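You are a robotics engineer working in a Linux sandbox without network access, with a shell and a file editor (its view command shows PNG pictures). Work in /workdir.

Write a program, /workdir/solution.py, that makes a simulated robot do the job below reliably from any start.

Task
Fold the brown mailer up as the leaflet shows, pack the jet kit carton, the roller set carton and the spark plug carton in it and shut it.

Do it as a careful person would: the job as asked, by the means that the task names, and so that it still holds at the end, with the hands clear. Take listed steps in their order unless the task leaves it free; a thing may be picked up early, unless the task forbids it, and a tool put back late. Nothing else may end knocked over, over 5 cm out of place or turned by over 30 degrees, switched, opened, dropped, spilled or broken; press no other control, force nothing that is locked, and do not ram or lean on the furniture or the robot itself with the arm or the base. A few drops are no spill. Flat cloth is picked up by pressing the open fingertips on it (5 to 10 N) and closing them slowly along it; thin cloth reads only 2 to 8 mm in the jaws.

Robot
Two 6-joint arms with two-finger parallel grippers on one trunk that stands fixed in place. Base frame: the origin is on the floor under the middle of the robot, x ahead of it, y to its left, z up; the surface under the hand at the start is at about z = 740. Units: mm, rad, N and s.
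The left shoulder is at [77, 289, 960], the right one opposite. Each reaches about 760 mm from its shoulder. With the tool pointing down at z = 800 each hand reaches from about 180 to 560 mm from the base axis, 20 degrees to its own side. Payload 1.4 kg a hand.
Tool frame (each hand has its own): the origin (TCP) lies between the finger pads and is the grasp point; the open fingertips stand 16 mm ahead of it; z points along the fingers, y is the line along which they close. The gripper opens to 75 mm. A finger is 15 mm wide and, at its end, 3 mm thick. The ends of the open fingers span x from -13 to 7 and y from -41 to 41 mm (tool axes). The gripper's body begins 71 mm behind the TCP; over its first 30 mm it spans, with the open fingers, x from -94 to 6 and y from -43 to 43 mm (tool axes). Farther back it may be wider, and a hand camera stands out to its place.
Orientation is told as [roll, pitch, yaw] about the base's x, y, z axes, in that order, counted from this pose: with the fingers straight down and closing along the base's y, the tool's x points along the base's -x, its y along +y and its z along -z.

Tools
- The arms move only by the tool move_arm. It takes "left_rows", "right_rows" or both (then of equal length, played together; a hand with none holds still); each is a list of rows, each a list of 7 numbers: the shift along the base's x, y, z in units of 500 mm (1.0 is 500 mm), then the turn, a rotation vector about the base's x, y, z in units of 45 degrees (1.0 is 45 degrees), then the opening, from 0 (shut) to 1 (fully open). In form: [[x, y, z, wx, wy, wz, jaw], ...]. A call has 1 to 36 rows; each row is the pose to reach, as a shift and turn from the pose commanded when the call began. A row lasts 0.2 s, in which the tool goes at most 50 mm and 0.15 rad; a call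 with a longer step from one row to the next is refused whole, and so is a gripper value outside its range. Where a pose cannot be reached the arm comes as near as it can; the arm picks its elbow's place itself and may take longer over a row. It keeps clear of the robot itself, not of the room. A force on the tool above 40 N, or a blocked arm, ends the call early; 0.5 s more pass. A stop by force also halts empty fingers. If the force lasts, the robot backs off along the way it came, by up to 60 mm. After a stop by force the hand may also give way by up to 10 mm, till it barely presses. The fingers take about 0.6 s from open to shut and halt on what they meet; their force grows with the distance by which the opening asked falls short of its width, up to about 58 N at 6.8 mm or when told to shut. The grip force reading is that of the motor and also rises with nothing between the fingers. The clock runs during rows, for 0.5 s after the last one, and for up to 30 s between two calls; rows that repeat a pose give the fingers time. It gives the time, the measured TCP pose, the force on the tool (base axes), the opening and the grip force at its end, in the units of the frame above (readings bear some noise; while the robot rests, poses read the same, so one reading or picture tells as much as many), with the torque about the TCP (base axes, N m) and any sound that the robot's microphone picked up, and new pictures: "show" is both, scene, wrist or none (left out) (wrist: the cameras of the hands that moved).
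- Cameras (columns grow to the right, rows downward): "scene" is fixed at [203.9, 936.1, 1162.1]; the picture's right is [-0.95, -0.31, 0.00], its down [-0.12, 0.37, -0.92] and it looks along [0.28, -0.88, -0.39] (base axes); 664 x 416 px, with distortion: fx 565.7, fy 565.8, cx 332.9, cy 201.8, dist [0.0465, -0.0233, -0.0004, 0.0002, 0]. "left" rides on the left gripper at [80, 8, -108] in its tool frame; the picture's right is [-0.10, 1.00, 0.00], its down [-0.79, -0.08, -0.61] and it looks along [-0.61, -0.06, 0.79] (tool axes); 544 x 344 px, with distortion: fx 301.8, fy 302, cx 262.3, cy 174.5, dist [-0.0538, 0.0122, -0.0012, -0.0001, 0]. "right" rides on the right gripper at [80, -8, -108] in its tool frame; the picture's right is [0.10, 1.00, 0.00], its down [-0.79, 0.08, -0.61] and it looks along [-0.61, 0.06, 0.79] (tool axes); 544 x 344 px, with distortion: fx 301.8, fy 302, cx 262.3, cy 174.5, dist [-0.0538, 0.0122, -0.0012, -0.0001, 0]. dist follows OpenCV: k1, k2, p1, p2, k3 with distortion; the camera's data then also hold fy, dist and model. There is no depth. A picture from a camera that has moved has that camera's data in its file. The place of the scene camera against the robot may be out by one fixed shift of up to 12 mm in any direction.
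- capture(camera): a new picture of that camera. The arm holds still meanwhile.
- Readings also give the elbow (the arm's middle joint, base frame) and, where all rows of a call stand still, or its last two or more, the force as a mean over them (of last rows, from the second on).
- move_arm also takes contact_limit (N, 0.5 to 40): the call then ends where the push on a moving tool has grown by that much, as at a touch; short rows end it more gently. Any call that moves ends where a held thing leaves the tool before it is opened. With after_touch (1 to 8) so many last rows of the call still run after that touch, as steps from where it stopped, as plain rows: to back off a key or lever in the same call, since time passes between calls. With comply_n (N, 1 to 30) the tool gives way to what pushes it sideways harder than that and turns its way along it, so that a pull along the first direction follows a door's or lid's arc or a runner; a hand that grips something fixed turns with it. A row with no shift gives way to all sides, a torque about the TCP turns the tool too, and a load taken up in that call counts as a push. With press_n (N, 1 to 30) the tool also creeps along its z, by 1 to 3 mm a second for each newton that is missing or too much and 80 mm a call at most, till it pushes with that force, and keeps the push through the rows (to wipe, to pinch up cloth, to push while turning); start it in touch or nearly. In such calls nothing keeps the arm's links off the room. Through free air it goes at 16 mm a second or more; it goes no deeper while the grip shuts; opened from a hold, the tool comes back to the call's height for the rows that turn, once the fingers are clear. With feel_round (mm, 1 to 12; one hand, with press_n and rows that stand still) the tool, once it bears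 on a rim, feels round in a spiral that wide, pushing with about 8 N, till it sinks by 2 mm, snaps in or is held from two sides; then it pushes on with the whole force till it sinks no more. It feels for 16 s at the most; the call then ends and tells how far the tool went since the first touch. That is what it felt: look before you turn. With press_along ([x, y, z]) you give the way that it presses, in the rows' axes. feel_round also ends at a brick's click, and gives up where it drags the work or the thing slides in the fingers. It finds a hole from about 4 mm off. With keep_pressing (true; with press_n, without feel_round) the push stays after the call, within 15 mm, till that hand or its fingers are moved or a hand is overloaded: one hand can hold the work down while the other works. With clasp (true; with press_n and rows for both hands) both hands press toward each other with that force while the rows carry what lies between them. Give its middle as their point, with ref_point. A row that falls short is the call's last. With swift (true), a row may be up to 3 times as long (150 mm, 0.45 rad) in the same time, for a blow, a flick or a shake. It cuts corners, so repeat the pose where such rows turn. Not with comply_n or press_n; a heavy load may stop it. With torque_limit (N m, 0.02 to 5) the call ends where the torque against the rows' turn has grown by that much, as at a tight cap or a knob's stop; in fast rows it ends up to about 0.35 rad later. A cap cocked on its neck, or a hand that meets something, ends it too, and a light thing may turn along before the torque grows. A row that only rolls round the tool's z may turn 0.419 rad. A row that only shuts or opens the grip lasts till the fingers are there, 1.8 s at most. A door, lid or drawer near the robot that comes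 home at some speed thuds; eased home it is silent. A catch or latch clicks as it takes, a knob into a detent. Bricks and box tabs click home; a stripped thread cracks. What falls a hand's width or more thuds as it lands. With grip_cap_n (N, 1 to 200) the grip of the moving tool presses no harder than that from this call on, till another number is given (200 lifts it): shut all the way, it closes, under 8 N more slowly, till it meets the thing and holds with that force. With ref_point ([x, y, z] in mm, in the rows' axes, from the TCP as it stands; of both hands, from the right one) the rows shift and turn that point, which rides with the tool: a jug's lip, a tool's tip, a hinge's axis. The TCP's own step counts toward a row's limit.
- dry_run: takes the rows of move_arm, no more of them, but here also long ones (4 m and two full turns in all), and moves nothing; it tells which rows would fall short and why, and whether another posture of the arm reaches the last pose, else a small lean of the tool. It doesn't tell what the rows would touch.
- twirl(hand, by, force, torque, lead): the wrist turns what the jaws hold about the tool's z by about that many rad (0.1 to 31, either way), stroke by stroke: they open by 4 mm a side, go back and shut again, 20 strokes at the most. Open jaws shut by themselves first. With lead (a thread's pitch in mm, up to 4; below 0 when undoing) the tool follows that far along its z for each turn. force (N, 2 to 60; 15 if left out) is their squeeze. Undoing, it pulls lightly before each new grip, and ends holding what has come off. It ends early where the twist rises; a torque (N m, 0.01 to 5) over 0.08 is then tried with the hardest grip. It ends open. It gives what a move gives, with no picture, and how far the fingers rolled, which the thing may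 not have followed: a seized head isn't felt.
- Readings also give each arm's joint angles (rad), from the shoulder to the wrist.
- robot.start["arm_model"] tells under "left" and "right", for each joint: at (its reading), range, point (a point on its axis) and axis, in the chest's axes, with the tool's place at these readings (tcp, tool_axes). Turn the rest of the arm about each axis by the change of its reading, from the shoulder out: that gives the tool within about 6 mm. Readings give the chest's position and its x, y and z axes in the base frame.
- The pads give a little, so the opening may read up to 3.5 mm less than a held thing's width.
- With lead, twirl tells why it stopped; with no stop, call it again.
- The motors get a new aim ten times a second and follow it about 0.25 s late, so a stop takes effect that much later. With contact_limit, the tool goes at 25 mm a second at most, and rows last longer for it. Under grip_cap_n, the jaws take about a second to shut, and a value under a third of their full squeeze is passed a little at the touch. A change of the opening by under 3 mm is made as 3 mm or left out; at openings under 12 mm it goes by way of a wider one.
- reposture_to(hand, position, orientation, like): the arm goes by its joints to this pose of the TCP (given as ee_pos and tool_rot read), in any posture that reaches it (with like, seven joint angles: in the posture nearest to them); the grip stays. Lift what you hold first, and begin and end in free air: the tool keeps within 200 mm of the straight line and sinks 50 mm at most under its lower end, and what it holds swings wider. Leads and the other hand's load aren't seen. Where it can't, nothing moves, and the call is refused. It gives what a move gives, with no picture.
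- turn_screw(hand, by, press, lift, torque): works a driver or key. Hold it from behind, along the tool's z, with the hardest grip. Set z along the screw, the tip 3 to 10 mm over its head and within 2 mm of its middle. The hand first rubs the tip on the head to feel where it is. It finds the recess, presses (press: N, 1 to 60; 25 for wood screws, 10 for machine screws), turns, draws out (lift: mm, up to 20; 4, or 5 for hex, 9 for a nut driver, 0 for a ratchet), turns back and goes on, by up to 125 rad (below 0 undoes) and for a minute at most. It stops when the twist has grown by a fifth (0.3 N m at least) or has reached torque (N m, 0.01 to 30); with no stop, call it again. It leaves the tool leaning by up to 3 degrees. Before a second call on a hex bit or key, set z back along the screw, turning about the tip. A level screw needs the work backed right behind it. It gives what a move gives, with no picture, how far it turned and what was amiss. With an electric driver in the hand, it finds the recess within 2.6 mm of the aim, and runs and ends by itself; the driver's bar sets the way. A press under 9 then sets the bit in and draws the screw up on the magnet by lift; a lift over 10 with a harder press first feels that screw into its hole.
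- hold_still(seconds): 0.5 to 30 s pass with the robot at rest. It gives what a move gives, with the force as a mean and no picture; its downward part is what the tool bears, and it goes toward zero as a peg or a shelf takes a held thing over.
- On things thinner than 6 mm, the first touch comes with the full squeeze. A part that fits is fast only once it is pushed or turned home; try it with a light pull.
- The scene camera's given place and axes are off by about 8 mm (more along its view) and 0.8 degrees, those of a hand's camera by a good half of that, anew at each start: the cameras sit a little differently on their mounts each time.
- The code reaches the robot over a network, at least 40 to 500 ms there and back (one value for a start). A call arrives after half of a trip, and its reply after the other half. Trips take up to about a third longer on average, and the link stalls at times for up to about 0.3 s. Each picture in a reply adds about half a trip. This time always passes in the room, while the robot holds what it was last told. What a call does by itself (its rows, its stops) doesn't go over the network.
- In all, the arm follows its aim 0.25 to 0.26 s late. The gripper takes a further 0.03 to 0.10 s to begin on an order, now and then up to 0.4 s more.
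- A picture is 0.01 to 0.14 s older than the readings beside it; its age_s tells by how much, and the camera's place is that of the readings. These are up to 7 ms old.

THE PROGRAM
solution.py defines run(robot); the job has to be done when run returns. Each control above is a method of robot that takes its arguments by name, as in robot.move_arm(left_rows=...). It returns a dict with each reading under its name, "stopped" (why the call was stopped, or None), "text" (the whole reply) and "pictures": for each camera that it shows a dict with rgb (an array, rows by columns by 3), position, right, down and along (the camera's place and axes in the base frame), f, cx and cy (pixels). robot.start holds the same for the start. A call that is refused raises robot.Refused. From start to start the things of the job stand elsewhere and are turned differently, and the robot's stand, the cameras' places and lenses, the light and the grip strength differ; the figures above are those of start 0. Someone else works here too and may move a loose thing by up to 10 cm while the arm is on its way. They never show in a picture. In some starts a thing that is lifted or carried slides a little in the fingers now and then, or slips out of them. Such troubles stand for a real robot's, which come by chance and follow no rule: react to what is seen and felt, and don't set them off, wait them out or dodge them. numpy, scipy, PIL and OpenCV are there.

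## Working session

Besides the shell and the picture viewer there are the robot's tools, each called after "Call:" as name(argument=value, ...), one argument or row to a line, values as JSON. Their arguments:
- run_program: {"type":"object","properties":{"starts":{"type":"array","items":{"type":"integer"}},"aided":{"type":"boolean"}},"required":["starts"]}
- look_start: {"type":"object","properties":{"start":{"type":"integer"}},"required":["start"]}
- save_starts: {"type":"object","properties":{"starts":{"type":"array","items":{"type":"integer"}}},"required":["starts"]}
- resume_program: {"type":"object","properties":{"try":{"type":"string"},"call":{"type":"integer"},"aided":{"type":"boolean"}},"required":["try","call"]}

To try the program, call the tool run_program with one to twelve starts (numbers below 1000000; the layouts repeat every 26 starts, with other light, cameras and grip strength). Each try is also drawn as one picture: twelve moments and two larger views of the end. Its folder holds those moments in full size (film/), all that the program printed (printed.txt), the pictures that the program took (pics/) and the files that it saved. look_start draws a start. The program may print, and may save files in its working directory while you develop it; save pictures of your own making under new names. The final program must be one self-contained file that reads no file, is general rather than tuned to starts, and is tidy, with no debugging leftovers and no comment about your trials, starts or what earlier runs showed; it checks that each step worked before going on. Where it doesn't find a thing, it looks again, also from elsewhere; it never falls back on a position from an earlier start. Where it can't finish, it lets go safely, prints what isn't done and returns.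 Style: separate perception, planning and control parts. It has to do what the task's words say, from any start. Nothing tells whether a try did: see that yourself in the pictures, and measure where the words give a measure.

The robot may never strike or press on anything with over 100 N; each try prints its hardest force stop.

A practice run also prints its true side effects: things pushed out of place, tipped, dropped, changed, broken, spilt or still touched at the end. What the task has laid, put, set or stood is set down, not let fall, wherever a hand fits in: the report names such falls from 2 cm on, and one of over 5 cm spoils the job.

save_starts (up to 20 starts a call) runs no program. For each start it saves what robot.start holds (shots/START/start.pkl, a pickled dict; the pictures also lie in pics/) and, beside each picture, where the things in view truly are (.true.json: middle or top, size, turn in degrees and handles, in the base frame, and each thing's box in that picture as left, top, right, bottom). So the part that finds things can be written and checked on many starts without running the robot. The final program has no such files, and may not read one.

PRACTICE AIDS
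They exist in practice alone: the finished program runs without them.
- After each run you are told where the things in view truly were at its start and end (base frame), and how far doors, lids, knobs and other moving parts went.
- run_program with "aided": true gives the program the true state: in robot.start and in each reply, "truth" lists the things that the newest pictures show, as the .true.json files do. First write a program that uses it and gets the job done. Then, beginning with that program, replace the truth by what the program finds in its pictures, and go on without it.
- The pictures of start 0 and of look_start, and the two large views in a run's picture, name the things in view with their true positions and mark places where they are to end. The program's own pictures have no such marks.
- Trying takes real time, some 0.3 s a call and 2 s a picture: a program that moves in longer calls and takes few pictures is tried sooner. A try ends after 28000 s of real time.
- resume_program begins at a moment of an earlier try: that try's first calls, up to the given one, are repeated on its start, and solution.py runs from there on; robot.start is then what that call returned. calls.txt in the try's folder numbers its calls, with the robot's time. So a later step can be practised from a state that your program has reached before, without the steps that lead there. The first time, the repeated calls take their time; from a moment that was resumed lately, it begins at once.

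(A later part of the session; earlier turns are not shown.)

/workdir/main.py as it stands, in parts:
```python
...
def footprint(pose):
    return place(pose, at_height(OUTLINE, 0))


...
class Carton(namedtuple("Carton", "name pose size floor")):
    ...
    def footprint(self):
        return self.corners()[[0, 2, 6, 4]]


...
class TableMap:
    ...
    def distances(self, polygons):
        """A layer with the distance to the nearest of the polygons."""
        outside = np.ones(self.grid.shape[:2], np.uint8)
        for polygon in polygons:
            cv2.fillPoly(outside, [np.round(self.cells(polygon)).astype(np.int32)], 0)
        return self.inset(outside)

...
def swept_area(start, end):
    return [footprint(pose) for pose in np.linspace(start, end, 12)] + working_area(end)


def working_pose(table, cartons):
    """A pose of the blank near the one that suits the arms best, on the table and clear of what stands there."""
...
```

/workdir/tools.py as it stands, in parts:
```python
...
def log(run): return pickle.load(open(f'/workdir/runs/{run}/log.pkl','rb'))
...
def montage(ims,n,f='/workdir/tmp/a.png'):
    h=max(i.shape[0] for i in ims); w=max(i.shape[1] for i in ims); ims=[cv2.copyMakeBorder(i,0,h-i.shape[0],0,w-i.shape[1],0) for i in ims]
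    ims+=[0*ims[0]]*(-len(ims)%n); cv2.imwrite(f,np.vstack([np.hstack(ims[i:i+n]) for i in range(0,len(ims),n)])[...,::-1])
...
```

Call:
run_program(
  starts=[104,117,113,120,106,128],
  aided=true,
)

```text
start 104: the program ran to its end; ended at 1081 s after 529 calls; force stops 0; side effects: none; picture: runs/061_start104/film.png
truly, at the start (base frame, mm): brown mailer middle [437.0, -18.0, 741.0], turned -115.0 degrees; jet kit carton middle [391.0, 440.0, 748.0], turned 58.0 degrees; brown mailer inside top [441.0, -19.0, 743.0], turned -115.0 degrees; roller set carton middle [488.0, -307.0, 749.0], turned 85.0 degrees; spark plug carton middle [394.0, -336.0, 750.0], turned -95.0 degrees; brown mailer right wall top middle [362.0, -181.0, 741.0], turned to 0.0 degrees (shut 90.0, open 0.0); brown mailer right outer wall middle [379.0, -145.0, 741.0], turned to 0.0 degrees (shut 90.0, open 0.0); brown mailer right inner wall middle [346.0, -217.0, 741.0], turned to 0.0 degrees (shut 90.0, open 0.0); brown mailer left front ear middle [403.0, 139.0, 741.0], turned to -0.0 degrees (shut 90.0, open 0.0); brown mailer right front ear middle [296.0, -93.0, 741.0], turned to -0.0 degrees (shut 90.0, open 0.0); brown mailer front wall middle [349.0, 23.0, 741.0], turned to 0.0 degrees (shut 90.0, open 0.0); brown mailer right back ear middle [472.0, -174.0, 741.0], turned to 0.0 degrees (shut 90.0, open 0.0); brown mailer left outer wall middle [496.0, 109.0, 741.0], turned to 0.0 degrees (shut 90.0, open 0.0); brown mailer back wall middle [526.0, -59.0, 741.0], turned to -0.0 degrees (shut 90.0, open 0.0); brown mailer left wall top middle [513.0, 146.0, 741.0], turned to 0.0 degrees (shut 90.0, open 0.0); brown mailer right lid wing middle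 [564.0, -208.0, 741.0], turned to 0.0 degrees (shut 90.0, open 0.0)
truly, at the end (base frame, mm): brown mailer right wall top middle [371.0, -101.0, 815.0], turned to 82.6 degrees (shut 90.0, open 0.0); brown mailer left wall top middle [371.0, 100.0, 815.0], turned to 81.3 degrees (shut 90.0, open 0.0); brown mailer right outer wall middle [371.0, -104.0, 778.0], turned to 89.7 degrees (shut 90.0, open 0.0); brown mailer left front ear middle [337.0, 99.0, 777.0], turned to 89.6 degrees (shut 90.0, open 0.0); brown mailer left outer wall middle [371.0, 103.0, 778.0], turned to 89.7 degrees (shut 90.0, open 0.0); brown mailer right inner wall middle [371.0, -97.0, 779.0], turned to 96.8 degrees (shut 90.0, open 0.0); brown mailer right lid wing middle [373.0, -89.0, 785.0], turned to 97.1 degrees (shut 90.0, open 0.0); brown mailer left inner wall middle [371.0, 96.0, 780.0], turned to 98.1 degrees (shut 90.0, open 0.0); brown mailer left lid wing middle [372.0, 88.0, 785.0], turned to 98.0 degrees (shut 90.0, open 0.0); brown mailer lid middle [372.0, -1.0, 812.0], turned to 91.5 degrees (shut 90.0, open 0.0); brown mailer front wall middle [309.0, -1.0, 778.0], turned to 89.4 degrees (shut 90.0, open 0.0); brown mailer tuck flap middle [312.0, -1.0, 777.0], turned to 88.1 degrees (shut 90.0, open 0.0); brown mailer back wall middle [432.0, -1.0, 778.0], turned to 90.7 degrees (shut 90.0, open 0.0)
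truly, parts that move: brown mailer right wall top turns from 90 (shut) to 0 (open) degrees: 0 at the start, 0 to 99.3 on the way, 82.6 at the end; brown mailer right outer wall turns from 90 (shut) to 0 (open) degrees: 0 at the start, 0 to 90.3 on the way, 89.7 at the end; brown mailer right inner wall turns from 90 (shut) to 0 (open) degrees: 0 at the start, 0 to 111.1 on the way, 96.8 at the end; brown mailer left front ear turns from 90 (shut) to 0 (open) degrees: -0 at the start, -27.9 to 149.1 on the way, 89.6 at the end; brown mailer right front ear turns from 90 (shut) to 0 (open) degrees: -0 at the start, -27.9 to 151.7 on the way, 89.6 at the end; brown mailer front wall turns from 90 (shut) to 0 (open) degrees: 0 at the start, 0 to 147.2 on the way, 89.4 at the end; brown mailer right back ear turns from 90 (shut) to 0 (open) degrees: 0 at the start, -0.1 to 163.9 on the way, 89.6 at the end; brown mailer left outer wall turns from 90 (shut) to 0 (open) degrees: 0 at the start, 0 to 90.3 on the way, 89.7 at the end
ALL DONE
t 1080.8 calls 529 cpu 32 MB 211

start 117: the program ran to its end; ended at 1007 s after 522 calls; force stops 0; side effects: none; picture: runs/061_start117/film.png
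truly, at the start (base frame, mm): brown mailer middle [418.0, 111.0, 741.0], turned -123.0 degrees; jet kit carton middle [360.0, 397.0, 748.0], turned 14.0 degrees; brown mailer inside top [421.0, 109.0, 743.0], turned -123.0 degrees; roller set carton middle [461.0, -269.0, 749.0], turned 139.0 degrees; spark plug carton middle [313.0, -285.0, 750.0], turned 125.0 degrees; brown mailer right inner wall middle [298.0, -73.0, 741.0], turned to 0.0 degrees (shut 90.0, open 0.0); brown mailer right wall top middle [319.0, -40.0, 741.0], turned to 0.0 degrees (shut 90.0, open 0.0); brown mailer right outer wall middle [341.0, -6.0, 741.0], turned to 0.0 degrees (shut 90.0, open 0.0); brown mailer right front ear middle [267.0, 57.0, 741.0], turned to -0.0 degrees (shut 90.0, open 0.0); brown mailer right back ear middle [429.0, -49.0, 741.0], turned to 0.0 degrees (shut 90.0, open 0.0); brown mailer front wall middle [336.0, 164.0, 741.0], turned to 0.0 degrees (shut 90.0, open 0.0); brown mailer right lid wing middle [515.0, -95.0, 741.0], turned to 0.0 degrees (shut 90.0, open 0.0); brown mailer left front ear middle [406.0, 271.0, 741.0], turned to -0.0 degrees (shut 90.0, open 0.0); brown mailer back wall middle [500.0, 57.0, 741.0], turned to -0.0 degrees (shut 90.0, open 0.0); brown mailer left outer wall middle [494.0, 228.0, 741.0], turned to 0.0 degrees (shut 90.0, open 0.0); brown mailer lid middle [580.0, 5.0, 741.0], turned to -0.0 degrees (shut 90.0, open 0.0)
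truly, at the end (base frame, mm): brown mailer right wall top middle [366.0, -102.0, 815.0], turned to 83.6 degrees (shut 90.0, open 0.0); brown mailer left wall top middle [367.0, 98.0, 815.0], turned to 81.4 degrees (shut 90.0, open 0.0); brown mailer right outer wall middle [366.0, -106.0, 778.0], turned to 89.7 degrees (shut 90.0, open 0.0); brown mailer right inner wall middle [366.0, -99.0, 779.0], turned to 95.8 degrees (shut 90.0, open 0.0); brown mailer left front ear middle [333.0, 98.0, 777.0], turned to 89.6 degrees (shut 90.0, open 0.0); brown mailer right lid wing middle [367.0, -91.0, 785.0], turned to 97.0 degrees (shut 90.0, open 0.0); brown mailer left outer wall middle [367.0, 101.0, 778.0], turned to 89.7 degrees (shut 90.0, open 0.0); brown mailer left inner wall middle [367.0, 94.0, 780.0], turned to 98.0 degrees (shut 90.0, open 0.0); brown mailer left lid wing middle [369.0, 86.0, 785.0], turned to 97.6 degrees (shut 90.0, open 0.0); brown mailer lid middle [367.0, -2.0, 812.0], turned to 91.5 degrees (shut 90.0, open 0.0); brown mailer front wall middle [304.0, -2.0, 778.0], turned to 89.4 degrees (shut 90.0, open 0.0); brown mailer tuck flap middle [308.0, -2.0, 777.0], turned to 88.2 degrees (shut 90.0, open 0.0); brown mailer back wall middle [427.0, -3.0, 778.0], turned to 90.7 degrees (shut 90.0, open 0.0)
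truly, parts that move: brown mailer right inner wall turns from 90 (shut) to 0 (open) degrees: 0 at the start, 0 to 111 on the way, 95.8 at the end; brown mailer right wall top turns from 90 (shut) to 0 (open) degrees: 0 at the start, 0 to 98.9 on the way, 83.6 at the end; brown mailer right outer wall turns from 90 (shut) to 0 (open) degrees: 0 at the start, 0 to 90.4 on the way, 89.7 at the end; brown mailer right front ear turns from 90 (shut) to 0 (open) degrees: -0 at the start, -27.9 to 149.7 on the way, 89.6 at the end; brown mailer right back ear turns from 90 (shut) to 0 (open) degrees: 0 at the start, -0.3 to 161.1 on the way, 89.6 at the end; brown mailer front wall turns from 90 (shut) to 0 (open) degrees: 0 at the start, 0 to 147.2 on the way, 89.4 at the end; brown mailer right lid wing turns from 90 (shut) to 0 (open) degrees: 0 at the start, 0 to 164.4 on the way, 97 at the end; brown mailer left front ear turns from 90 (shut) to 0 (open) degrees: -0 at the start, -27.9 to 150 on the way, 89.6 at the end
ALL DONE
t 1006.6 calls 522 cpu 30 MB 211

start 113: the program ran to its end; ended at 1068 s after 521 calls; force stops 0; side effects: none; picture: runs/061_start113/film.png
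truly, at the start (base frame, mm): brown mailer middle [327.0, 144.0, 741.0], turned -121.0 degrees; jet kit carton middle [300.0, 447.0, 748.0], turned 141.0 degrees; brown mailer inside top [331.0, 142.0, 743.0], turned -121.0 degrees; roller set carton middle [396.0, -222.0, 749.0], turned -117.0 degrees; spark plug carton middle [232.0, -219.0, 750.0], turned -122.0 degrees; brown mailer right wall top middle [235.0, -10.0, 741.0], turned to 0.0 degrees (shut 90.0, open 0.0); brown mailer right inner wall middle [215.0, -44.0, 741.0], turned to 0.0 degrees (shut 90.0, open 0.0); brown mailer right outer wall middle [255.0, 24.0, 741.0], turned to 0.0 degrees (shut 90.0, open 0.0); brown mailer right back ear middle [345.0, -15.0, 741.0], turned to 0.0 degrees (shut 90.0, open 0.0); brown mailer left outer wall middle [400.0, 264.0, 741.0], turned to 0.0 degrees (shut 90.0, open 0.0); brown mailer left front ear middle [310.0, 303.0, 741.0], turned to -0.0 degrees (shut 90.0, open 0.0); brown mailer front wall middle [244.0, 194.0, 741.0], turned to 0.0 degrees (shut 90.0, open 0.0); brown mailer left wall top middle [420.0, 298.0, 741.0], turned to 0.0 degrees (shut 90.0, open 0.0); brown mailer right lid wing middle [433.0, -59.0, 741.0], turned to 0.0 degrees (shut 90.0, open 0.0); brown mailer right front ear middle [179.0, 84.0, 741.0], turned to -0.0 degrees (shut 90.0, open 0.0); brown mailer left back ear middle [476.0, 204.0, 741.0], turned to 0.0 degrees (shut 90.0, open 0.0)
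truly, at the end (base frame, mm): brown mailer right wall top middle [367.0, -106.0, 815.0], turned to 82.1 degrees (shut 90.0, open 0.0); brown mailer left wall top middle [366.0, 95.0, 815.0], turned to 82.0 degrees (shut 90.0, open 0.0); brown mailer right outer wall middle [367.0, -109.0, 778.0], turned to 89.7 degrees (shut 90.0, open 0.0); brown mailer right inner wall middle [367.0, -102.0, 779.0], turned to 97.2 degrees (shut 90.0, open 0.0); brown mailer right lid wing middle [368.0, -94.0, 785.0], turned to 98.0 degrees (shut 90.0, open 0.0); brown mailer left front ear middle [332.0, 94.0, 777.0], turned to 89.6 degrees (shut 90.0, open 0.0); brown mailer left outer wall middle [366.0, 98.0, 778.0], turned to 89.7 degrees (shut 90.0, open 0.0); brown mailer left inner wall middle [366.0, 91.0, 779.0], turned to 97.4 degrees (shut 90.0, open 0.0); brown mailer left lid wing middle [367.0, 83.0, 785.0], turned to 97.9 degrees (shut 90.0, open 0.0); brown mailer lid middle [367.0, -6.0, 812.0], turned to 91.3 degrees (shut 90.0, open 0.0); brown mailer front wall middle [304.0, -6.0, 778.0], turned to 89.4 degrees (shut 90.0, open 0.0); brown mailer tuck flap middle [307.0, -6.0, 777.0], turned to 88.4 degrees (shut 90.0, open 0.0); brown mailer back wall middle [427.0, -5.0, 778.0], turned to 90.9 degrees (shut 90.0, open 0.0)
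truly, parts that move: brown mailer right wall top turns from 90 (shut) to 0 (open) degrees: 0 at the start, 0 to 99.1 on the way, 82.1 at the end; brown mailer right inner wall turns from 90 (shut) to 0 (open) degrees: 0 at the start, 0 to 109.4 on the way, 97.2 at the end; brown mailer right outer wall turns from 90 (shut) to 0 (open) degrees: 0 at the start, 0 to 90.3 on the way, 89.7 at the end; brown mailer right back ear turns from 90 (shut) to 0 (open) degrees: 0 at the start, -1 to 162.2 on the way, 89.6 at the end; brown mailer left outer wall turns from 90 (shut) to 0 (open) degrees: 0 at the start, 0 to 90.3 on the way, 89.7 at the end; brown mailer left front ear turns from 90 (shut) to 0 (open) degrees: -0 at the start, -27.9 to 152.9 on the way, 89.6 at the end; brown mailer front wall turns from 90 (shut) to 0 (open) degrees: 0 at the start, 0 to 147.1 on the way, 89.4 at the end; brown mailer left wall top turns from 90 (shut) to 0 (open) degrees: 0 at the start, 0 to 99.8 on the way, 82 at the end
ALL DONE
t 1067.8 calls 521 cpu 30 MB 209

start 120: the program ran to its end; ended at 1108 s after 602 calls; force stops 0; side effects: none; picture: runs/061_start120/film.png
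truly, at the start (base frame, mm): brown mailer middle [358.0, 6.0, 741.0], turned -52.0 degrees; jet kit carton middle [383.0, 313.0, 748.0], turned -104.0 degrees; brown mailer inside top [361.0, 8.0, 743.0], turned -52.0 degrees; roller set carton middle [496.0, -426.0, 749.0], turned 13.0 degrees; spark plug carton middle [366.0, -331.0, 750.0], turned -104.0 degrees; brown mailer left outer wall middle [271.0, 115.0, 741.0], turned to 0.0 degrees (shut 90.0, open 0.0); brown mailer left front ear middle [203.0, 45.0, 741.0], turned to -0.0 degrees (shut 90.0, open 0.0); brown mailer left wall top middle [246.0, 146.0, 741.0], turned to 0.0 degrees (shut 90.0, open 0.0); brown mailer right front ear middle [361.0, -154.0, 741.0], turned to -0.0 degrees (shut 90.0, open 0.0); brown mailer front wall middle [281.0, -55.0, 741.0], turned to 0.0 degrees (shut 90.0, open 0.0); brown mailer left inner wall middle [221.0, 177.0, 741.0], turned to 0.0 degrees (shut 90.0, open 0.0); brown mailer left back ear middle [354.0, 166.0, 741.0], turned to 0.0 degrees (shut 90.0, open 0.0); brown mailer right inner wall middle [494.0, -166.0, 741.0], turned to 0.0 degrees (shut 90.0, open 0.0); brown mailer right wall top middle [469.0, -135.0, 741.0], turned to 0.0 degrees (shut 90.0, open 0.0); brown mailer right outer wall middle [445.0, -104.0, 741.0], turned to 0.0 degrees (shut 90.0, open 0.0); brown mailer back wall middle [434.0, 67.0, 741.0], turned to -0.0 degrees (shut 90.0, open 0.0)
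truly, at the end (base frame, mm): brown mailer middle [329.0, -12.0, 741.0], turned -104.0 degrees; brown mailer right wall top middle [305.0, -109.0, 815.0], turned to 85.1 degrees (shut 90.0, open 0.0); brown mailer left wall top middle [353.0, 86.0, 815.0], turned to 88.7 degrees (shut 90.0, open 0.0); brown mailer right outer wall middle [304.0, -112.0, 778.0], turned to 89.6 degrees (shut 90.0, open 0.0); brown mailer right inner wall middle [306.0, -105.0, 779.0], turned to 94.3 degrees (shut 90.0, open 0.0); brown mailer right lid wing middle [309.0, -98.0, 785.0], turned to 96.9 degrees (shut 90.0, open 0.0); brown mailer left front ear middle [319.0, 94.0, 777.0], turned to 89.5 degrees (shut 90.0, open 0.0); brown mailer left outer wall middle [353.0, 89.0, 778.0], turned to 89.6 degrees (shut 90.0, open 0.0); brown mailer left lid wing middle [351.0, 74.0, 785.0], turned to 97.6 degrees (shut 90.0, open 0.0); brown mailer lid middle [329.0, -12.0, 812.0], turned to 91.2 degrees (shut 90.0, open 0.0); brown mailer back wall middle [388.0, -26.0, 778.0], turned to 90.9 degrees (shut 90.0, open 0.0); brown mailer front wall middle [269.0, 3.0, 778.0], turned to 89.4 degrees (shut 90.0, open 0.0); brown mailer tuck flap middle [272.0, 2.0, 777.0], turned to 88.4 degrees (shut 90.0, open 0.0)
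truly, parts that move: brown mailer left outer wall turns from 90 (shut) to 0 (open) degrees: 0 at the start, 0 to 90.4 on the way, 89.6 at the end; brown mailer left front ear turns from 90 (shut) to 0 (open) degrees: -0 at the start, -27.9 to 153 on the way, 89.5 at the end; brown mailer left wall top turns from 90 (shut) to 0 (open) degrees: 0 at the start, 0 to 99.6 on the way, 88.7 at the end; brown mailer right front ear turns from 90 (shut) to 0 (open) degrees: -0 at the start, -27.9 to 149.7 on the way, 89.6 at the end; brown mailer front wall turns from 90 (shut) to 0 (open) degrees: 0 at the start, 0 to 147.1 on the way, 89.4 at the end; brown mailer left inner wall turns from 90 (shut) to 0 (open) degrees: 0 at the start, 0 to 99.1 on the way, 90.7 at the end; brown mailer left back ear turns from 90 (shut) to 0 (open) degrees: 0 at the start, 0 to 163 on the way, 89.6 at the end; brown mailer right inner wall turns from 90 (shut) to 0 (open) degrees: 0 at the start, 0 to 110.2 on the way, 94.3 at the end
ALL DONE
t 1108.0 calls 602 cpu 32 MB 211

start 106: the program ran to its end; ended at 1038 s after 541 calls; force stops 0; side effects: none; picture: runs/061_start106/film.png
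truly, at the start (base frame, mm): brown mailer middle [306.0, 158.0, 741.0], turned -70.0 degrees; jet kit carton middle [351.0, 485.0, 748.0], turned -101.0 degrees; brown mailer inside top [309.0, 159.0, 743.0], turned -70.0 degrees; roller set carton middle [490.0, -228.0, 749.0], turned 68.0 degrees; spark plug carton middle [300.0, -173.0, 750.0], turned -156.0 degrees; brown mailer left outer wall middle [257.0, 289.0, 741.0], turned to 0.0 degrees (shut 90.0, open 0.0); brown mailer back wall middle [398.0, 192.0, 741.0], turned to -0.0 degrees (shut 90.0, open 0.0); brown mailer left back ear middle [352.0, 311.0, 741.0], turned to 0.0 degrees (shut 90.0, open 0.0); brown mailer right front ear middle [259.0, 5.0, 741.0], turned to -0.0 degrees (shut 90.0, open 0.0); brown mailer left wall top middle [244.0, 327.0, 741.0], turned to 0.0 degrees (shut 90.0, open 0.0); brown mailer front wall middle [214.0, 124.0, 741.0], turned to 0.0 degrees (shut 90.0, open 0.0); brown mailer left front ear middle [171.0, 244.0, 741.0], turned to -0.0 degrees (shut 90.0, open 0.0); brown mailer right wall top middle [368.0, -11.0, 741.0], turned to 0.0 degrees (shut 90.0, open 0.0); brown mailer right outer wall middle [354.0, 26.0, 741.0], turned to 0.0 degrees (shut 90.0, open 0.0); brown mailer right inner wall middle [381.0, -48.0, 741.0], turned to 0.0 degrees (shut 90.0, open 0.0); brown mailer left inner wall middle [230.0, 364.0, 741.0], turned to 0.0 degrees (shut 90.0, open 0.0)
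truly, at the end (base frame, mm): brown mailer left wall top middle [369.0, 102.0, 815.0], turned to 83.5 degrees (shut 90.0, open 0.0); brown mailer right wall top middle [372.0, -98.0, 815.0], turned to 82.4 degrees (shut 90.0, open 0.0); brown mailer left front ear middle [335.0, 102.0, 777.0], turned to 89.6 degrees (shut 90.0, open 0.0); brown mailer left outer wall middle [369.0, 106.0, 778.0], turned to 89.7 degrees (shut 90.0, open 0.0); brown mailer left inner wall middle [369.0, 99.0, 779.0], turned to 95.9 degrees (shut 90.0, open 0.0); brown mailer left lid wing middle [371.0, 91.0, 785.0], turned to 97.0 degrees (shut 90.0, open 0.0); brown mailer right outer wall middle [372.0, -101.0, 778.0], turned to 89.7 degrees (shut 90.0, open 0.0); brown mailer right inner wall middle [372.0, -94.0, 779.0], turned to 96.9 degrees (shut 90.0, open 0.0); brown mailer right lid wing middle [373.0, -86.0, 785.0], turned to 98.1 degrees (shut 90.0, open 0.0); brown mailer lid middle [371.0, 2.0, 812.0], turned to 91.2 degrees (shut 90.0, open 0.0); brown mailer front wall middle [309.0, 1.0, 778.0], turned to 89.3 degrees (shut 90.0, open 0.0); brown mailer tuck flap middle [312.0, 2.0, 777.0], turned to 88.5 degrees (shut 90.0, open 0.0); brown mailer back wall middle [431.0, 3.0, 778.0], turned to 91.0 degrees (shut 90.0, open 0.0)
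truly, parts that move: brown mailer left outer wall turns from 90 (shut) to 0 (open) degrees: 0 at the start, 0 to 90.3 on the way, 89.7 at the end; brown mailer back wall turns from 90 (shut) to 0 (open) degrees: -0 at the start, -0 to 91.1 on the way, 91 at the end; brown mailer left back ear turns from 90 (shut) to 0 (open) degrees: 0 at the start, -1 to 161.3 on the way, 89.6 at the end; brown mailer right front ear turns from 90 (shut) to 0 (open) degrees: -0 at the start, -27.9 to 148.9 on the way, 89.6 at the end; brown mailer left wall top turns from 90 (shut) to 0 (open) degrees: 0 at the start, 0 to 99.6 on the way, 83.5 at the end; brown mailer front wall turns from 90 (shut) to 0 (open) degrees: 0 at the start, 0 to 147 on the way, 89.3 at the end; brown mailer left front ear turns from 90 (shut) to 0 (open) degrees: -0 at the start, -27.9 to 151.3 on the way, 89.6 at the end; brown mailer right wall top turns from 90 (shut) to 0 (open) degrees: 0 at the start, 0 to 98.9 on the way, 82.4 at the end
ALL DONE
t 1038.1 calls 541 cpu 33 MB 214

start 128: the program ran to its end; ended at 138 s after 105 calls; force stops 0; side effects: none; picture: runs/061_start128/film.png
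truly, at the start (base frame, mm): brown mailer middle [322.0, 21.0, 741.0], turned -55.0 degrees; jet kit carton middle [279.0, 358.0, 748.0], turned -135.0 degrees; brown mailer inside top [325.0, 23.0, 743.0], turned -55.0 degrees; roller set carton middle [411.0, -330.0, 749.0], turned -63.0 degrees; spark plug carton middle [257.0, -317.0, 750.0], turned 74.0 degrees; brown mailer right front ear middle [315.0, -139.0, 741.0], turned to -0.0 degrees (shut 90.0, open 0.0); brown mailer right outer wall middle [402.0, -94.0, 741.0], turned to 0.0 degrees (shut 90.0, open 0.0); brown mailer front wall middle [242.0, -34.0, 741.0], turned to 0.0 degrees (shut 90.0, open 0.0); brown mailer right wall top middle [424.0, -127.0, 741.0], turned to 0.0 degrees (shut 90.0, open 0.0); brown mailer left outer wall middle [242.0, 136.0, 741.0], turned to 0.0 degrees (shut 90.0, open 0.0); brown mailer right inner wall middle [447.0, -159.0, 741.0], turned to 0.0 degrees (shut 90.0, open 0.0); brown mailer left front ear middle [170.0, 71.0, 741.0], turned to -0.0 degrees (shut 90.0, open 0.0); brown mailer left wall top middle [220.0, 169.0, 741.0], turned to 0.0 degrees (shut 90.0, open 0.0); brown mailer left back ear middle [329.0, 181.0, 741.0], turned to 0.0 degrees (shut 90.0, open 0.0); brown mailer left inner wall middle [197.0, 201.0, 741.0], turned to 0.0 degrees (shut 90.0, open 0.0); brown mailer back wall middle [403.0, 77.0, 741.0], turned to -0.0 degrees (shut 90.0, open 0.0)
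truly, at the end (base frame, mm): brown mailer middle [322.0, 21.0, 741.0], turned -55.0 degrees; jet kit carton middle [279.0, 358.0, 748.0], turned -135.0 degrees; brown mailer inside top [325.0, 23.0, 743.0], turned -55.0 degrees; roller set carton middle [411.0, -330.0, 749.0], turned -63.0 degrees; spark plug carton middle [257.0, -317.0, 750.0], turned 74.0 degrees; brown mailer left front ear middle [170.0, 71.0, 741.0], turned to -0.0 degrees (shut 90.0, open 0.0); brown mailer left outer wall middle [242.0, 136.0, 741.0], turned to 0.0 degrees (shut 90.0, open 0.0); brown mailer left wall top middle [220.0, 169.0, 741.0], turned to 0.0 degrees (shut 90.0, open 0.0); brown mailer front wall middle [242.0, -34.0, 741.0], turned to 0.0 degrees (shut 90.0, open 0.0); brown mailer right front ear middle [315.0, -139.0, 741.0], turned to -0.0 degrees (shut 90.0, open 0.0); brown mailer left inner wall middle [197.0, 201.0, 741.0], turned to 0.0 degrees (shut 90.0, open 0.0); brown mailer left back ear middle [329.0, 181.0, 741.0], turned to 0.0 degrees (shut 90.0, open 0.0); brown mailer right outer wall middle [402.0, -94.0, 741.0], turned to 0.0 degrees (shut 90.0, open 0.0); brown mailer right wall top middle [424.0, -127.0, 741.0], turned to 0.0 degrees (shut 90.0, open 0.0); brown mailer back wall middle [403.0, 77.0, 741.0], turned to -0.0 degrees (shut 90.0, open 0.0); brown mailer right inner wall middle [447.0, -159.0, 741.0], turned to 0.0 degrees (shut 90.0, open 0.0)
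truly, parts that move: brown mailer right front ear turns from 90 (shut) to 0 (open) degrees: -0 at the start, -0 to -0 on the way, -0 at the end; brown mailer right outer wall turns from 90 (shut) to 0 (open) degrees: 0 at the start, 0 to 0 on the way, 0 at the end; brown mailer front wall turns from 90 (shut) to 0 (open) degrees: 0 at the start, 0 to 0 on the way, 0 at the end; brown mailer right wall top turns from 90 (shut) to 0 (open) degrees: 0 at the start, 0 to 0 on the way, 0 at the end; brown mailer left outer wall turns from 90 (shut) to 0 (open) degrees: 0 at the start, 0 to 0 on the way, 0 at the end; brown mailer right inner wall turns from 90 (shut) to 0 (open) degrees: 0 at the start, 0 to 0 on the way, 0 at the end; brown mailer left front ear turns from 90 (shut) to 0 (open) degrees: -0 at the start, -0 to -0 on the way, -0 at the end; brown mailer left wall top turns from 90 (shut) to 0 (open) degrees: 0 at the start, 0 to 0 on the way, 0 at the end
TROUBLE 1 bring the blank within reach there is no free place for the roller set carton
t 138.0 calls 105 cpu 12 MB 150
```

```bash
cd /workdir; grep -H 'RETRY\|^cal\| > ' runs/061*/detail.txt | grep -v 'click\|left the tool' | sed 's/runs.061_start//;s/.detail.txt//' | cut -c1-170; sed -n '/^# 13/,$p' runs/061_start120/detail.txt | grep -v ' > ' | sed 's/lfe.*liw[0-9]*//;s/rfe.*riw[0-9]*//' | cut -c1-150; for s in 104 106 113 117; do sed -n '/^# 16/,/^# 17/p' runs/061_start$s/detail.txt | grep look | cut -c1-60; done
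```

```text
104:cal [436.4 -18.3 -24.6] [437.3 -17.9 -24.7] miss 0.36 [17] {'left': 2, 'right': 2}
104:cal [394.6  14.5  -4.3] [397.9  14.6  -4.6] miss 0.45 [17, 19] {'left': 2, 'right': 2}
104: > 387 view_of:1299 right hand out of reach, : row 6 (row 6: the arm would meet the other arm; short by 14.0 mm and 0.087 rad)
104: > 387 view_of:1299 the right forearm leant on something, up to 9 N
104: > 388 view_of:1299 right hand out of reach, : row 1 (row 1: the arm would meet the other arm; short by 25.0 mm and 0.122 rad)
104: > 389 view_of:1299 right hand out of reach, : row 1 (row 1: the arm would meet the other arm; short by 25.0 mm and 0.122 rad)
104: > 391 grip_front_wall:1787 left hand out of reach, : row 1 (row 1: the arm would meet the other arm; short by 14.0 mm and 0.035 rad)
104: > 391 grip_front_wall:1787 the right forearm leant on something, up to 9 N
104: > 392 grip_front_wall:1787 left hand out of reach, : row 1 (row 1: the arm would meet the other arm; short by 29.0 mm and 0.07 rad)
104: > 393 grip_front_wall:1787 left hand out of reach, : row 1 (row 1: the arm would meet the other arm; short by 29.0 mm and 0.052 rad)
104: > 394 grip_front_wall:1787 left hand out of reach, : row 1 (row 1: the arm would meet the other arm; short by 28.0 mm and 0.052 rad)
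104: > 395 grip_front_wall:1787 left hand out of reach, : row 1 (row 1: the arm would meet the other arm; short by 29.0 mm and 0.052 rad)
104: > 396 grip_front_wall:1787 left hand out of reach, : row 1 (row 1: the arm would meet the other arm; short by 28.0 mm and 0.052 rad)
104: > 397 grip_front_wall:1787 left hand out of reach, : row 1 (row 1: the arm would meet the other arm; short by 29.0 mm and 0.052 rad)
104: > 398 grip_front_wall:1787 left hand out of reach, : row 1 (row 1: the arm would meet the other arm; short by 29.0 mm and 0.052 rad)
104: > 399 grip_front_wall:1787 left hand out of reach, : row 1 (row 1: the arm would meet the other arm; short by 29.0 mm and 0.052 rad)
104: > 400 grip_front_wall:1787 left hand out of reach, : row 1 (row 1: the arm would meet the other arm; short by 29.0 mm and 0.052 rad)
104: > 401 grip_front_wall:1787 left hand out of reach, : row 1 (row 1: the arm would meet the other arm; short by 29.0 mm and 0.052 rad)
104: > 402 grip_front_wall:1787 left hand out of reach, : row 1 (row 1: the arm would meet the other arm; short by 30.0 mm and 0.052 rad)
104: > 403 grip_front_wall:1787 left hand out of reach, : row 1 (row 1: the arm would meet the other arm; short by 29.0 mm and 0.07 rad)
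104:RETRY a pose is out of reach
104: > 404 withdraw:1166 the right forearm leant on something, up to 5 N
104: > 405 withdraw:1166 the right forearm leant on something, up to 10 N
104: > 406 withdraw:1170 the right forearm leant on something, up to 9 N
104: > 407 withdraw:1170 the right forearm leant on something, up to 10 N
106:cal [306.4 158.4  19.7] [305.6 157.9  20.1] miss 0.37 [17] {'left': 2, 'right': 2}
106:RETRY the hand missed the spark plug carton
106:cal [356.6  37.9   1.9] [359.6  36.9   2.1] miss 0.42 [17, 18] {'left': 2, 'right': 2}
113:cal [327.5 141.9 -30.9] [327.5 143.9 -31. ] miss 0.36 [16] {'left': 2, 'right': 2}
113:cal [363.7 -25.4   0.5] [363.3 -23.9   0.4] miss 0.39 [16, 18] {'left': 2, 'right': 2}
113: > 150 start_front_wall:1430 right hand out of reach, : row 3 (row 3: the arm would meet the robot's body; short by 8.0 mm and 0.087 rad)
117:cal [417.  111.3 -33.2] [417.7 110.9 -33.1] miss 0.41 [17] {'left': 2, 'right': 2}
117:cal [386.9   4.7  -2.5] [386.1   5.1  -2.2] miss 0.48 [17, 18] {'left': 2, 'right': 2}
117: > 143 start_front_wall:1430 left hand out of reach, : row 3 (row 3: the arm would meet the robot's body; short by 4.0 mm and 0.035 rad)
120:cal [358.4   5.2  38.3] [357.7   5.7  38.5] miss 0.32 [16] {'left': 2, 'right': 2}
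120:cal [381.3  30.    3.8] [381.6  30.8   4. ] miss 0.35 [16, 18] {'left': 2, 'right': 2}
120:RETRY the lid does not stay shut
128:cal [322.7  20.4  34.5] [322.1  21.1  34.6] miss 0.29 [17] {'left': 2, 'right': 2}
128:RETRY there is no free place for the roller set carton
128:RETRY there is no free place for the roller set carton
128: > 75 views_from:1236 right hand out of reach, : row 6 (row 6: the arm would meet the other arm; short by 13.0 mm and 0.07 rad)
128:RETRY there is no free place for the roller set carton
128: > 81 withdraw:1170 left hand out of reach, : row 2 (row 2: the arm would meet the other arm; short by 14.0 mm and 0.0 rad)
128:RETRY there is no free place for the roller set carton
128: > 90 withdraw:1170 left hand out of reach, : row 1 (row 1: the arm would meet the other arm; short by 14.0 mm and 0.0 rad)
128: > 91 withdraw:1170 left hand out of reach, : row 1 (row 1: the arm would meet the other arm; short by 28.0 mm and 0.0 rad)
128: > 92 withdraw:1170 left hand out of reach, : row 1 (row 1: the arm would meet the other arm; short by 41.0 mm and 0.0 rad)
128: > 93 withdraw:1170 right hand out of reach, : row 2 (row 2: the arm would meet the other arm; short by 9.0 mm and 0.0 rad)
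128: > 94 withdraw:1170 right hand out of reach, : row 1 (row 1: the arm would meet the other arm; short by 24.0 mm and 0.0 rad)
128: > 95 withdraw:1170 right hand out of reach, : row 1 (row 1: the arm would meet the other arm; short by 38.0 mm and 0.0 rad)
128: > 96 withdraw:1170 right hand out of reach, : row 1 (row 1: the arm would meet the other arm; short by 26.0 mm and 0.0 rad)
128: > 97 withdraw:1170 right hand out of reach, : row 1 (row 1: the arm would meet the other arm; short by 26.0 mm and 0.0 rad)
128: > 98 withdraw:1170 right hand out of reach, : row 1 (row 1: the arm would meet the other arm; short by 26.0 mm and 0.0 rad)
128: > 99 withdraw:1170 right hand out of reach, : row 1 (row 1: the arm would meet the other arm; short by 26.0 mm and 0.0 rad)
128: > 100 withdraw:1170 right hand out of reach, : row 1 (row 1: the arm would meet the other arm; short by 26.0 mm and 0.0 rad)
128: > 101 withdraw:1170 right hand out of reach, : row 1 (row 1: the arm would meet the other arm; short by 26.0 mm and 0.0 rad)
128: > 102 withdraw:1170 right hand out of reach, : row 1 (row 1: the arm would meet the other arm; short by 25.0 mm and 0.0 rad)
128: > 103 withdraw:1170 right hand out of reach, : row 1 (row 1: the arm would meet the other arm; short by 26.0 mm and 0.0 rad)
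128: > 104 withdraw:1170 right hand out of reach, : row 1 (row 1: the arm would meet the other arm; short by 26.0 mm and 0.0 rad)
128: > 105 withdraw:1170 right hand out of reach, : row 1 (row 1: the arm would meet the other arm; short by 26.0 mm and 0.0 rad)
# 13 fold the tuck call 403 t None
 look 419 (368 1 0.2 t0) fw90 bw89 l-11 t66  
# 14 fold the left wing call 419 t None
 look 437 (367 1 0.2 t0) fw90 bw90 l-10 t65  lw98 
# 15 fold the right wing call 437 t None
 look 455 (361 -0 -1.6 t0) fw90 bw91 t65  lw98  rw7
 look 473 (360 -0 -1.7 t0) fw90 bw89 t65  lw98  rw97
# 16 crease the lid call 473 t None
 look 494 (359 -1 -2.3 t0) fw90 bw91 l16 t65  lw98  rw97
# 17 shut the lid call 494 t None
 look 556 (328 -12 -14.2 t-0) fw90 bw91 l29 t68  lw98  rw97
RETRY the lid does not stay shut
 look 564 (328 -12 -14.1 t0) fw90 bw91 l29 t68  lw98  rw97
 look 601 (328 -12 -13.9 t-0) fw89 bw91 l91 t88  lw98  rw97
 look 485 (368 -0 0.5 t0) fw90 bw91 l18 t66 lfe90 lbe90 low9
 look 502 (368 3 0.6 t-0) fw90 bw91 l17 t65 lfe90 lbe90 low9
 look 480 (366 -7 0.4 t0) fw90 bw91 l18 t65 lfe90 lbe90 low9
 look 480 (366 -2 -0.5 t0) fw90 bw91 l16 t65 lfe90 lbe90 low
```

```bash
cd /workdir && cat mv.py; grep 'grip\|packed' runs/061_start10[46]/detail.txt | grep -v ' > ' | sed 's/runs.061_start//;s/.detail.txt//;s/Carton(name=//;s/size.*//' | cut -c1-120; python3 mv.py 061_start120 438 450 lid,right_wing r
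```

```text
"""python3 mv.py RUN first last [panels] : moves in the mailer's frame: tip (lag) opening force"""
from tools import *
import harness as H
run=runs(sys.argv[1])[0]; L=log(run); a,b=map(int,sys.argv[2:4]); N=sys.argv[4].split(',') if len(sys.argv)>4 else []
hands=[h for h in HANDS if len(sys.argv)<6 or h[0] in sys.argv[5]]; f=lambda x:','.join('%d'%round(y) for y in x)
for m in L['moves']:
    if a<=m['call']<=b:
        K=[k for k in L['looks'] if k['calls'][-1]<m['call']]; pose=K[-1]['got'].pose if K else L['looks'][0]['prior'].pose; R=rot_z(pose[2]); t=m['things'].get('brown mailer')
        print(m['call'],m['at'].split(':')[-1],f([*t['centre'][:2],t['yaw']+90,t['tilt']]) if t else '',*['%s%.0f'%(H.SHORT[n],x) for n,x in m['A'].items() if H.SHORT[n] in N],
          *[f"|{f(unplace(pose,m['true'][h][0]))} ({f((m['true'][h][0]-m['goal'][h][0])@R)}) o{m['r'][h+'_opening']:.0f} F{f(np.array(m['r'][h+'_ft_force'])@R)}" for h in hands],m['r'].get('heard') or '')
104:grip jet kit left 30 45.0
104:packed [ 8.8 49.   1. ] 'jet kit', pose=array([380.1,  49. ,  -2.8]), 
104:grip roller set right 30 43.6
104:packed [  7.5 -45.    1. ] 'roller set', pose=array([379.2, -45.1,  -0.3]), 
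104:grip spark plug right 30 23.6
104:packed [6.7 4.7 1. ] 'spark plug', pose=array([378.3,   4.5,  -0. ]), 
106:grip roller set right 30 43.4
106:grip spark plug right 0 0.0
106:grip spark plug right 0 23.7
106:grip jet kit left 30 45.0
106:packed [ 7.  48.5  1. ] 'jet kit', pose=array([375.9,  52.2,  -1.1]), 
106:grip roller set right 30 43.4
106:grip roller set right 30 43.4
106:packed [  3.9 -47.    1. ] 'roller set', pose=array([373.6, -43.7,  -0.6]), 
106:grip spark plug right 30 23.4
106:packed [10.4 -1.3  1. ] 'spark plug', pose=array([379.8,   2.1,  -3.1]), 
438 1787 368,2,0,0 |-81,-113,284 (2,0,4) o74 F-1,-1,-1 
439 1788 368,2,0,0 |-81,-113,284 (2,0,4) o74 F-1,-1,-1 
440 1789 367,2,0,0 |-81,-113,284 (2,0,4) o74 F0,-2,-1 
441 1867 367,2,0,0 |-8,-199,145 (2,1,5) o20 F0,0,1 
442 1868 367,2,0,0 |104,-135,125 (-1,1,1) o20 F-5,1,0 
443 1870 367,1,0,1 |66,-123,126 (1,-1,2) o42 F7,-5,-1 
444 1870 366,2,0,1 |80,-99,132 (17,-4,8) o65 F3,-3,1 
445 1870 366,2,0,1 |76,-70,134 (13,-3,10) o40 F1,-2,1 
446 1871 365,2,0,0 |72,-57,129 (6,-2,5) o15 F-1,-1,-1 
448 1874 358,-1,-4,0 |86,-64,135 (28,-9,11) o74 F6,-4,0 
449 1875 358,-2,-4,0 |10,-193,187 (3,2,3) o75 F-2,2,0 
450 1792 362,0,-1,0 |10,-192,187 (2,3,3) o75 F0,-2,0 
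```

```bash
cd /workdir && for x in "120 442 445" "120 460 463"; do set -- $x; python3 mv.py 061_start$1 $2 $3 l,rw,bw r; done; for s in 104 106 113 117; do c=$(grep '^# 15' runs/061_start$s/detail.txt | sed 's/.*call //;s/ .*//'); python3 mv.py 061_start$s $((c+5)) $((c+7)) l,rw r; done;  python3 mv.py 061_start120 495 550 l,t | awk 'NR<9 || NR%4==0'
```

```text
442 1868 367,2,0,0 bw90 rw-0 |104,-135,125 (-1,1,1) o20 F-5,1,0 
443 1870 367,1,0,1 rw22 |66,-123,126 (1,-1,2) o42 F7,-5,-1 
444 1870 366,2,0,1 l8 rw18 |80,-99,132 (17,-4,8) o65 F3,-3,1 
445 1870 366,2,0,1 l9 rw16 |76,-70,134 (13,-3,10) o40 F1,-2,1 
460 1868 361,0,-1,0 bw91 rw7 |94,-134,124 (1,2,0) o20 F5,-1,-2 
461 1870 361,0,-2,1 l7 rw37 |50,-122,124 (-3,0,0) o42 F2,-3,-1 
462 1870 361,0,-2,0 l1 rw97 |52,-91,129 (0,3,5) o65 F-2,-3,0 
463 1870 361,0,-2,0 l-3 rw132 |54,-70,127 (3,-3,3) o40 F0,-2,0 
451 1868 372,0,0,0 rw-0 |102,-139,121 (-3,-3,-3) o20 F5,0,0 
452 1870 371,0,0,0 rw38 l-3 |59,-126,120 (-7,-4,-4) o42 F5,-3,-1 
453 1870 371,0,0,0 rw91 l-7 |64,-95,126 (0,-1,2) o65 F-2,-2,0 
469 1868 371,3,1,0 l-9 rw-0 |104,-135,124 (0,1,0) o20 F6,-1,0 
470 1870 371,2,1,1 l-1 rw35 |59,-125,121 (-5,-2,-3) o43 F2,-2,-1 
471 1870 371,2,1,0 l-6 rw95 |60,-92,126 (-2,2,2) o65 F0,-2,0 
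446 1868 367,-5,1,0 rw-0 |105,-135,122 (0,0,-2) o20 F4,-1,0 
447 1870 366,-6,0,1 rw31 |60,-124,123 (-5,-1,-1) o42 F5,-2,-2 
448 1870 366,-6,0,0 rw94 l-7 |61,-93,125 (-2,1,1) o64 F-1,-2,0 
447 1868 365,-1,0,0 rw-0 |100,-139,121 (-2,-3,-3) o20 F7,0,-2 
448 1870 365,-1,0,1 rw41 |53,-125,123 (-9,-3,-1) o42 F6,-2,-2 
449 1870 365,-1,0,0 rw95 l-3 |54,-92,127 (-6,2,3) o65 F-2,-3,0 
495 1814 360,0,-2,0 l16 t65 |-31,142,130 (-1,-1,1) o9 F0,0,3 |-81,-113,284 (0,1,4) o75 F0,0,0 
496 1815 360,0,-2,0 l16 t65 |-10,101,81 (0,-2,0) o9 F0,0,1 |-81,-113,284 (0,1,4) o75 F0,-1,-1 
497 1817 360,0,-2,0 l16 t65 |-12,103,72 (-2,-2,-2) o9 F0,-1,14 |-81,-113,284 (0,1,4) o75 F0,-1,-2 
498 1921 360,0,-2,0 l16 t65 |-12,103,72 (-2,-2,-2) o9 F0,0,14 |-2,-133,243 (1,2,5) o64 F-1,0,0 
499 1922 360,0,-2,0 l16 t65 |-12,103,72 (-2,-2,-2) o9 F1,0,14 |16,-25,231 (-1,0,4) o64 F0,-1,1 
500 1923 360,0,-2,0 l20 t80 |-12,103,72 (-2,-2,-2) o9 F-1,0,15 |4,-28,182 (-6,-3,-2) o67 F1,0,2 
501 1923 360,0,-2,0 l20 t81 |-12,103,72 (-2,-2,-2) o9 F0,0,14 |7,-27,182 (-3,-2,-2) o67 F1,0,1 
502 1923 360,0,-2,0 l20 t94 |-12,103,72 (-2,-2,-2) o9 F0,1,14 |11,-26,172 (5,-1,2) o70 F0,0,2 
506 1923 360,0,-2,0 l22 t114 |-12,103,72 (-2,-2,-2) o9 F1,0,14 |0,-24,137 (8,1,4) o66 F1,0,3 
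510 1923 360,0,-2,0 l30 t114 |-12,103,72 (-2,-2,-2) o9 F0,1,13 |-10,-24,127 (4,1,2) o66 F4,1,3 
514 1923 359,0,-2,0 l40 t114 |-12,103,72 (-2,-2,-2) o9 F0,0,14 |-20,-25,114 (4,0,2) o66 F3,0,4 
518 1923 358,0,-3,0 l47 t114 |-12,103,72 (-2,-2,-2) o9 F0,0,13 |-25,-24,105 (5,1,6) o66 F2,0,5 
522 1923 358,0,-3,0 l49 t114 |-12,103,72 (-2,-2,-2) o9 F1,0,14 |-27,-24,100 (5,1,7) o66 F4,3,5 
526 1923 358,0,-3,0 l52 t114 |-12,103,72 (-2,-2,-2) o9 F0,1,13 |-28,-24,96 (5,1,8) o66 F-1,-1,8 
530 1925 358,0,-3,0 l40 t114 |-12,103,72 (-2,-2,-2) o9 F0,0,13 |-23,-23,112 (22,2,24) o68 F0,-8,15 
534 1925 358,0,-3,0 l41 t114 |-12,103,72 (-2,-2,-2) o9 F0,1,14 |-23,-22,110 (23,3,27) o68 F-1,-6,16 
538 1925 358,0,-3,0 l42 t114 |-12,103,72 (-2,-2,-2) o9 F0,1,13 |-23,-23,108 (24,2,29) o68 F-2,-6,19 
542 1925 358,0,-3,0 l45 t114 |-12,103,72 (-2,-2,-2) o9 F-1,1,14 |-23,-23,102 (24,2,31) o68 F-4,-9,21 
549 1928 328,-12,-14,0 l30 t71 |-51,137,32 (-41,32,-42) o9 F-1,0,0 |-70,-64,176 (-2,1,-2) o64 F0,0,-3 
```

```bash
cd /workdir && for s in 104 106 113; do c=$(grep '^# 17' runs/061_start$s/detail.txt | sed 's/.*call //;s/ .*//'); python3 mv.py 061_start$s $((c+6)) $((c+50)) l,t r | awk 'NR%3==1' | cut -d' ' -f1,2,4-; echo; done
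```

```text
491 1923 l22 t81 |1,-30,179 (-7,-5,-3) o67 F1,0,2 
494 1923 l21 t96 |11,-24,172 (6,1,4) o70 F4,1,3 
497 1923 l33 t107 |-1,-26,143 (1,-1,-1) o70 F0,1,2 
500 1923 l44 t114 |-18,-25,120 (2,0,1) o59 F0,0,2 
505 1923 l59 t114 |-27,-25,102 (3,0,3) o54 F-1,0,3 
508 1923 l68 t113 |-30,-26,91 (4,-1,3) o57 F-3,-3,6 
511 1925 l77 t100 |-46,-28,88 (-3,-3,-4) o65 F2,1,1 
514 1925 l82 t97 |-50,-25,84 (-5,0,-4) o65 F2,1,0 
517 1925 l82 t97 |-45,-23,82 (2,2,2) o65 F-1,0,2 
520 1926 l92 t88 |-45,-26,69 (2,-1,1) o65 F-2,-1,8 
524 1820 l92 |-66,-66,175 (2,-1,-3) o65 F0,0,-1 

508 1923 l22 t82 |2,-29,177 (-7,-4,-6) o67 F0,0,1 
511 1923 l22 t96 |8,-24,169 (3,1,0) o70 F-4,-3,-1 
514 1923 l38 t109 |-8,-25,133 (0,0,-1) o67 F-1,-1,1 
517 1923 l50 t114 |-21,-24,112 (3,1,1) o57 F1,1,2 
520 1923 l61 t114 |-29,-24,98 (3,1,4) o55 F-1,-1,4 
523 1925 l66 t104 |-37,-23,98 (7,2,7) o64 F-2,-2,2 
526 1925 l80 t98 |-49,-28,84 (-4,-3,-4) o64 F-1,-2,2 
529 1925 l82 t96 |-47,-26,80 (-1,-1,1) o64 F-1,-2,1 
532 1926 l91 t88 |-47,-26,67 (1,-1,-1) o64 F1,0,7 
536 1820 l91 |-67,-66,175 (0,-1,-3) o64 F-1,1,-1 

486 1923 l21 t78 |2,-27,181 (-6,-2,-1) o67 F0,0,1 
489 1923 l21 t96 |10,-24,170 (5,1,1) o70 F3,1,3 
492 1923 l34 t107 |-1,-25,142 (1,0,-2) o70 F0,1,2 
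495 1923 l44 t114 |-17,-25,120 (2,0,2) o58 F0,1,3 
500 1923 l59 t114 |-28,-24,101 (2,1,3) o54 F2,2,2 
503 1925 l65 t104 |-36,-23,97 (8,2,5) o64 F-2,-3,4 
506 1925 l77 t100 |-47,-28,86 (-3,-3,-2) o64 F3,0,2 
509 1925 l87 t93 |-49,-27,74 (-2,-2,-1) o64 F2,-2,2 
513 1928 l91 t88 |-67,-66,174 (0,-1,-4) o64 F0,3,-1 
516 1236 l91 |-82,-117,271 (-1,0,-1) o75 F-4,-2,-3 
```

```bash
cd /workdir && python3 - <<'EOF'
from tools import *
L=log('061_start106')
for m in L['moves']:
    if 66<=m['call']<=92 and m['at'][:4] in('pick','with','carr'):
        t=m['things'].get('spark plug carton'); R=m['true']['right'][1]
        print(m['call'],m['at'],t and (t['centre'],t['yaw']),m['true']['right'][0],m['true']['right'][0]-m['goal']['right'][0],'%.0f'%np.degrees(np.arctan2(-R[0,1],R[1,1])),m['r']['right_opening'])
s=pickle.loads(pickle.load(open('runs/061_start128/states.pkl','rb'))[0]['job']); w=s.world; t=w.table
target=working_pose(t,w.cartons.values()); area=swept_area(w.mailer.pose,target); print(target,t.inward,t.edge)
im=np.dstack([(t.distances(area+[c.footprint() for c in w.cartons.values()])>70)*100+(t.distances(area+[c.footprint() for c in w.cartons.values()])>0)*100,(t.support>55)*100+(t.support>0)*100,(t.room>85)*100+(t.room>0)*100]).astype('u1')
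montage([cv2.resize(im[::-1,::-1],None,fx=2,fy=2,interpolation=0)],1)
EOF
```

```text
66 pick_up:1691 ([300.0, -173.0, 750.0], -156.0) [ 299.5 -170.6  796.5] [-0.4  0.3  0.5] 22 74.6
68 pick_up:1703 ([301.0, -267.0, 750.0], -152.0) [ 300.4 -168.5  746.9] [0.5 0.8 0.9] 23 45.5
69 pick_up:1704 ([301.0, -267.0, 750.0], -152.0) [ 299.2 -169.8  745.7] [-0.6 -0.4 -0.3] 23 0.0
70 withdraw:1166 ([301.0, -267.0, 750.0], -152.0) [ 299.2 -169.8  745.7] [0. 0. 0.] 23 0.0
71 withdraw:1166 ([301.0, -267.0, 750.0], -152.0) [ 299.2 -169.8  745.7] [0. 0. 0.] 23 16.1
72 withdraw:1170 ([301.0, -267.0, 750.0], -152.0) [ 299.2 -169.8  745.7] [0. 0. 0.] 23 16.1
73 withdraw:1170 ([301.0, -267.0, 750.0], -152.0) [ 299.2 -169.6  872.5] [-0.2  0.3 -2.5] 23 16.1
78 pick_up:1688 ([301.0, -267.0, 750.0], -152.0) [288.7  32.3 974.1] [ 2.  -0.7  2.2] 59 74.9
79 pick_up:1690 ([301.0, -267.0, 750.0], -152.0) [ 301.5 -168.5  846.5] [1.6 0.9 0.5] 24 74.9
80 pick_up:1691 ([301.0, -267.0, 750.0], -152.0) [ 301.7 -168.2  797.3] [1.9 1.2 1.3] 24 74.9
82 pick_up:1695 ([301.0, -267.0, 750.0], -152.0) [ 299.2 -170.2  843.7] [-0.7 -0.8 -2.3] 24 74.9
83 pick_up:1688 ([301.0, -267.0, 750.0], -152.0) [ 299.  -170.7  843.5] [-0.8 -1.3 -2.5] 24 74.9
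84 pick_up:1690 ([301.0, -267.0, 750.0], -152.0) [ 298.5 -262.4  844.3] [ 2.1  0.5 -1.7] 25 74.9
85 pick_up:1691 ([301.0, -267.0, 750.0], -152.0) [ 298.8 -262.7  797. ] [2.3 0.1 1. ] 26 74.9
87 pick_up:1703 ([301.0, -267.0, 750.0], -152.0) [ 304.  -262.2  746.3] [1.3 0.9 0.3] 27 46.0
88 pick_up:1704 ([301.0, -267.0, 751.0], -152.0) [ 302.1 -262.7  744.8] [-0.6  0.5 -1.2] 27 23.7
89 carrying:1716 ([300.0, -267.0, 780.0], -152.0) [ 300.9 -262.8  774.4] [-1.8  0.3 -1.6] 28 23.7
[348. -45.   6.] [ 1. -0.] 138.25331449381534
```

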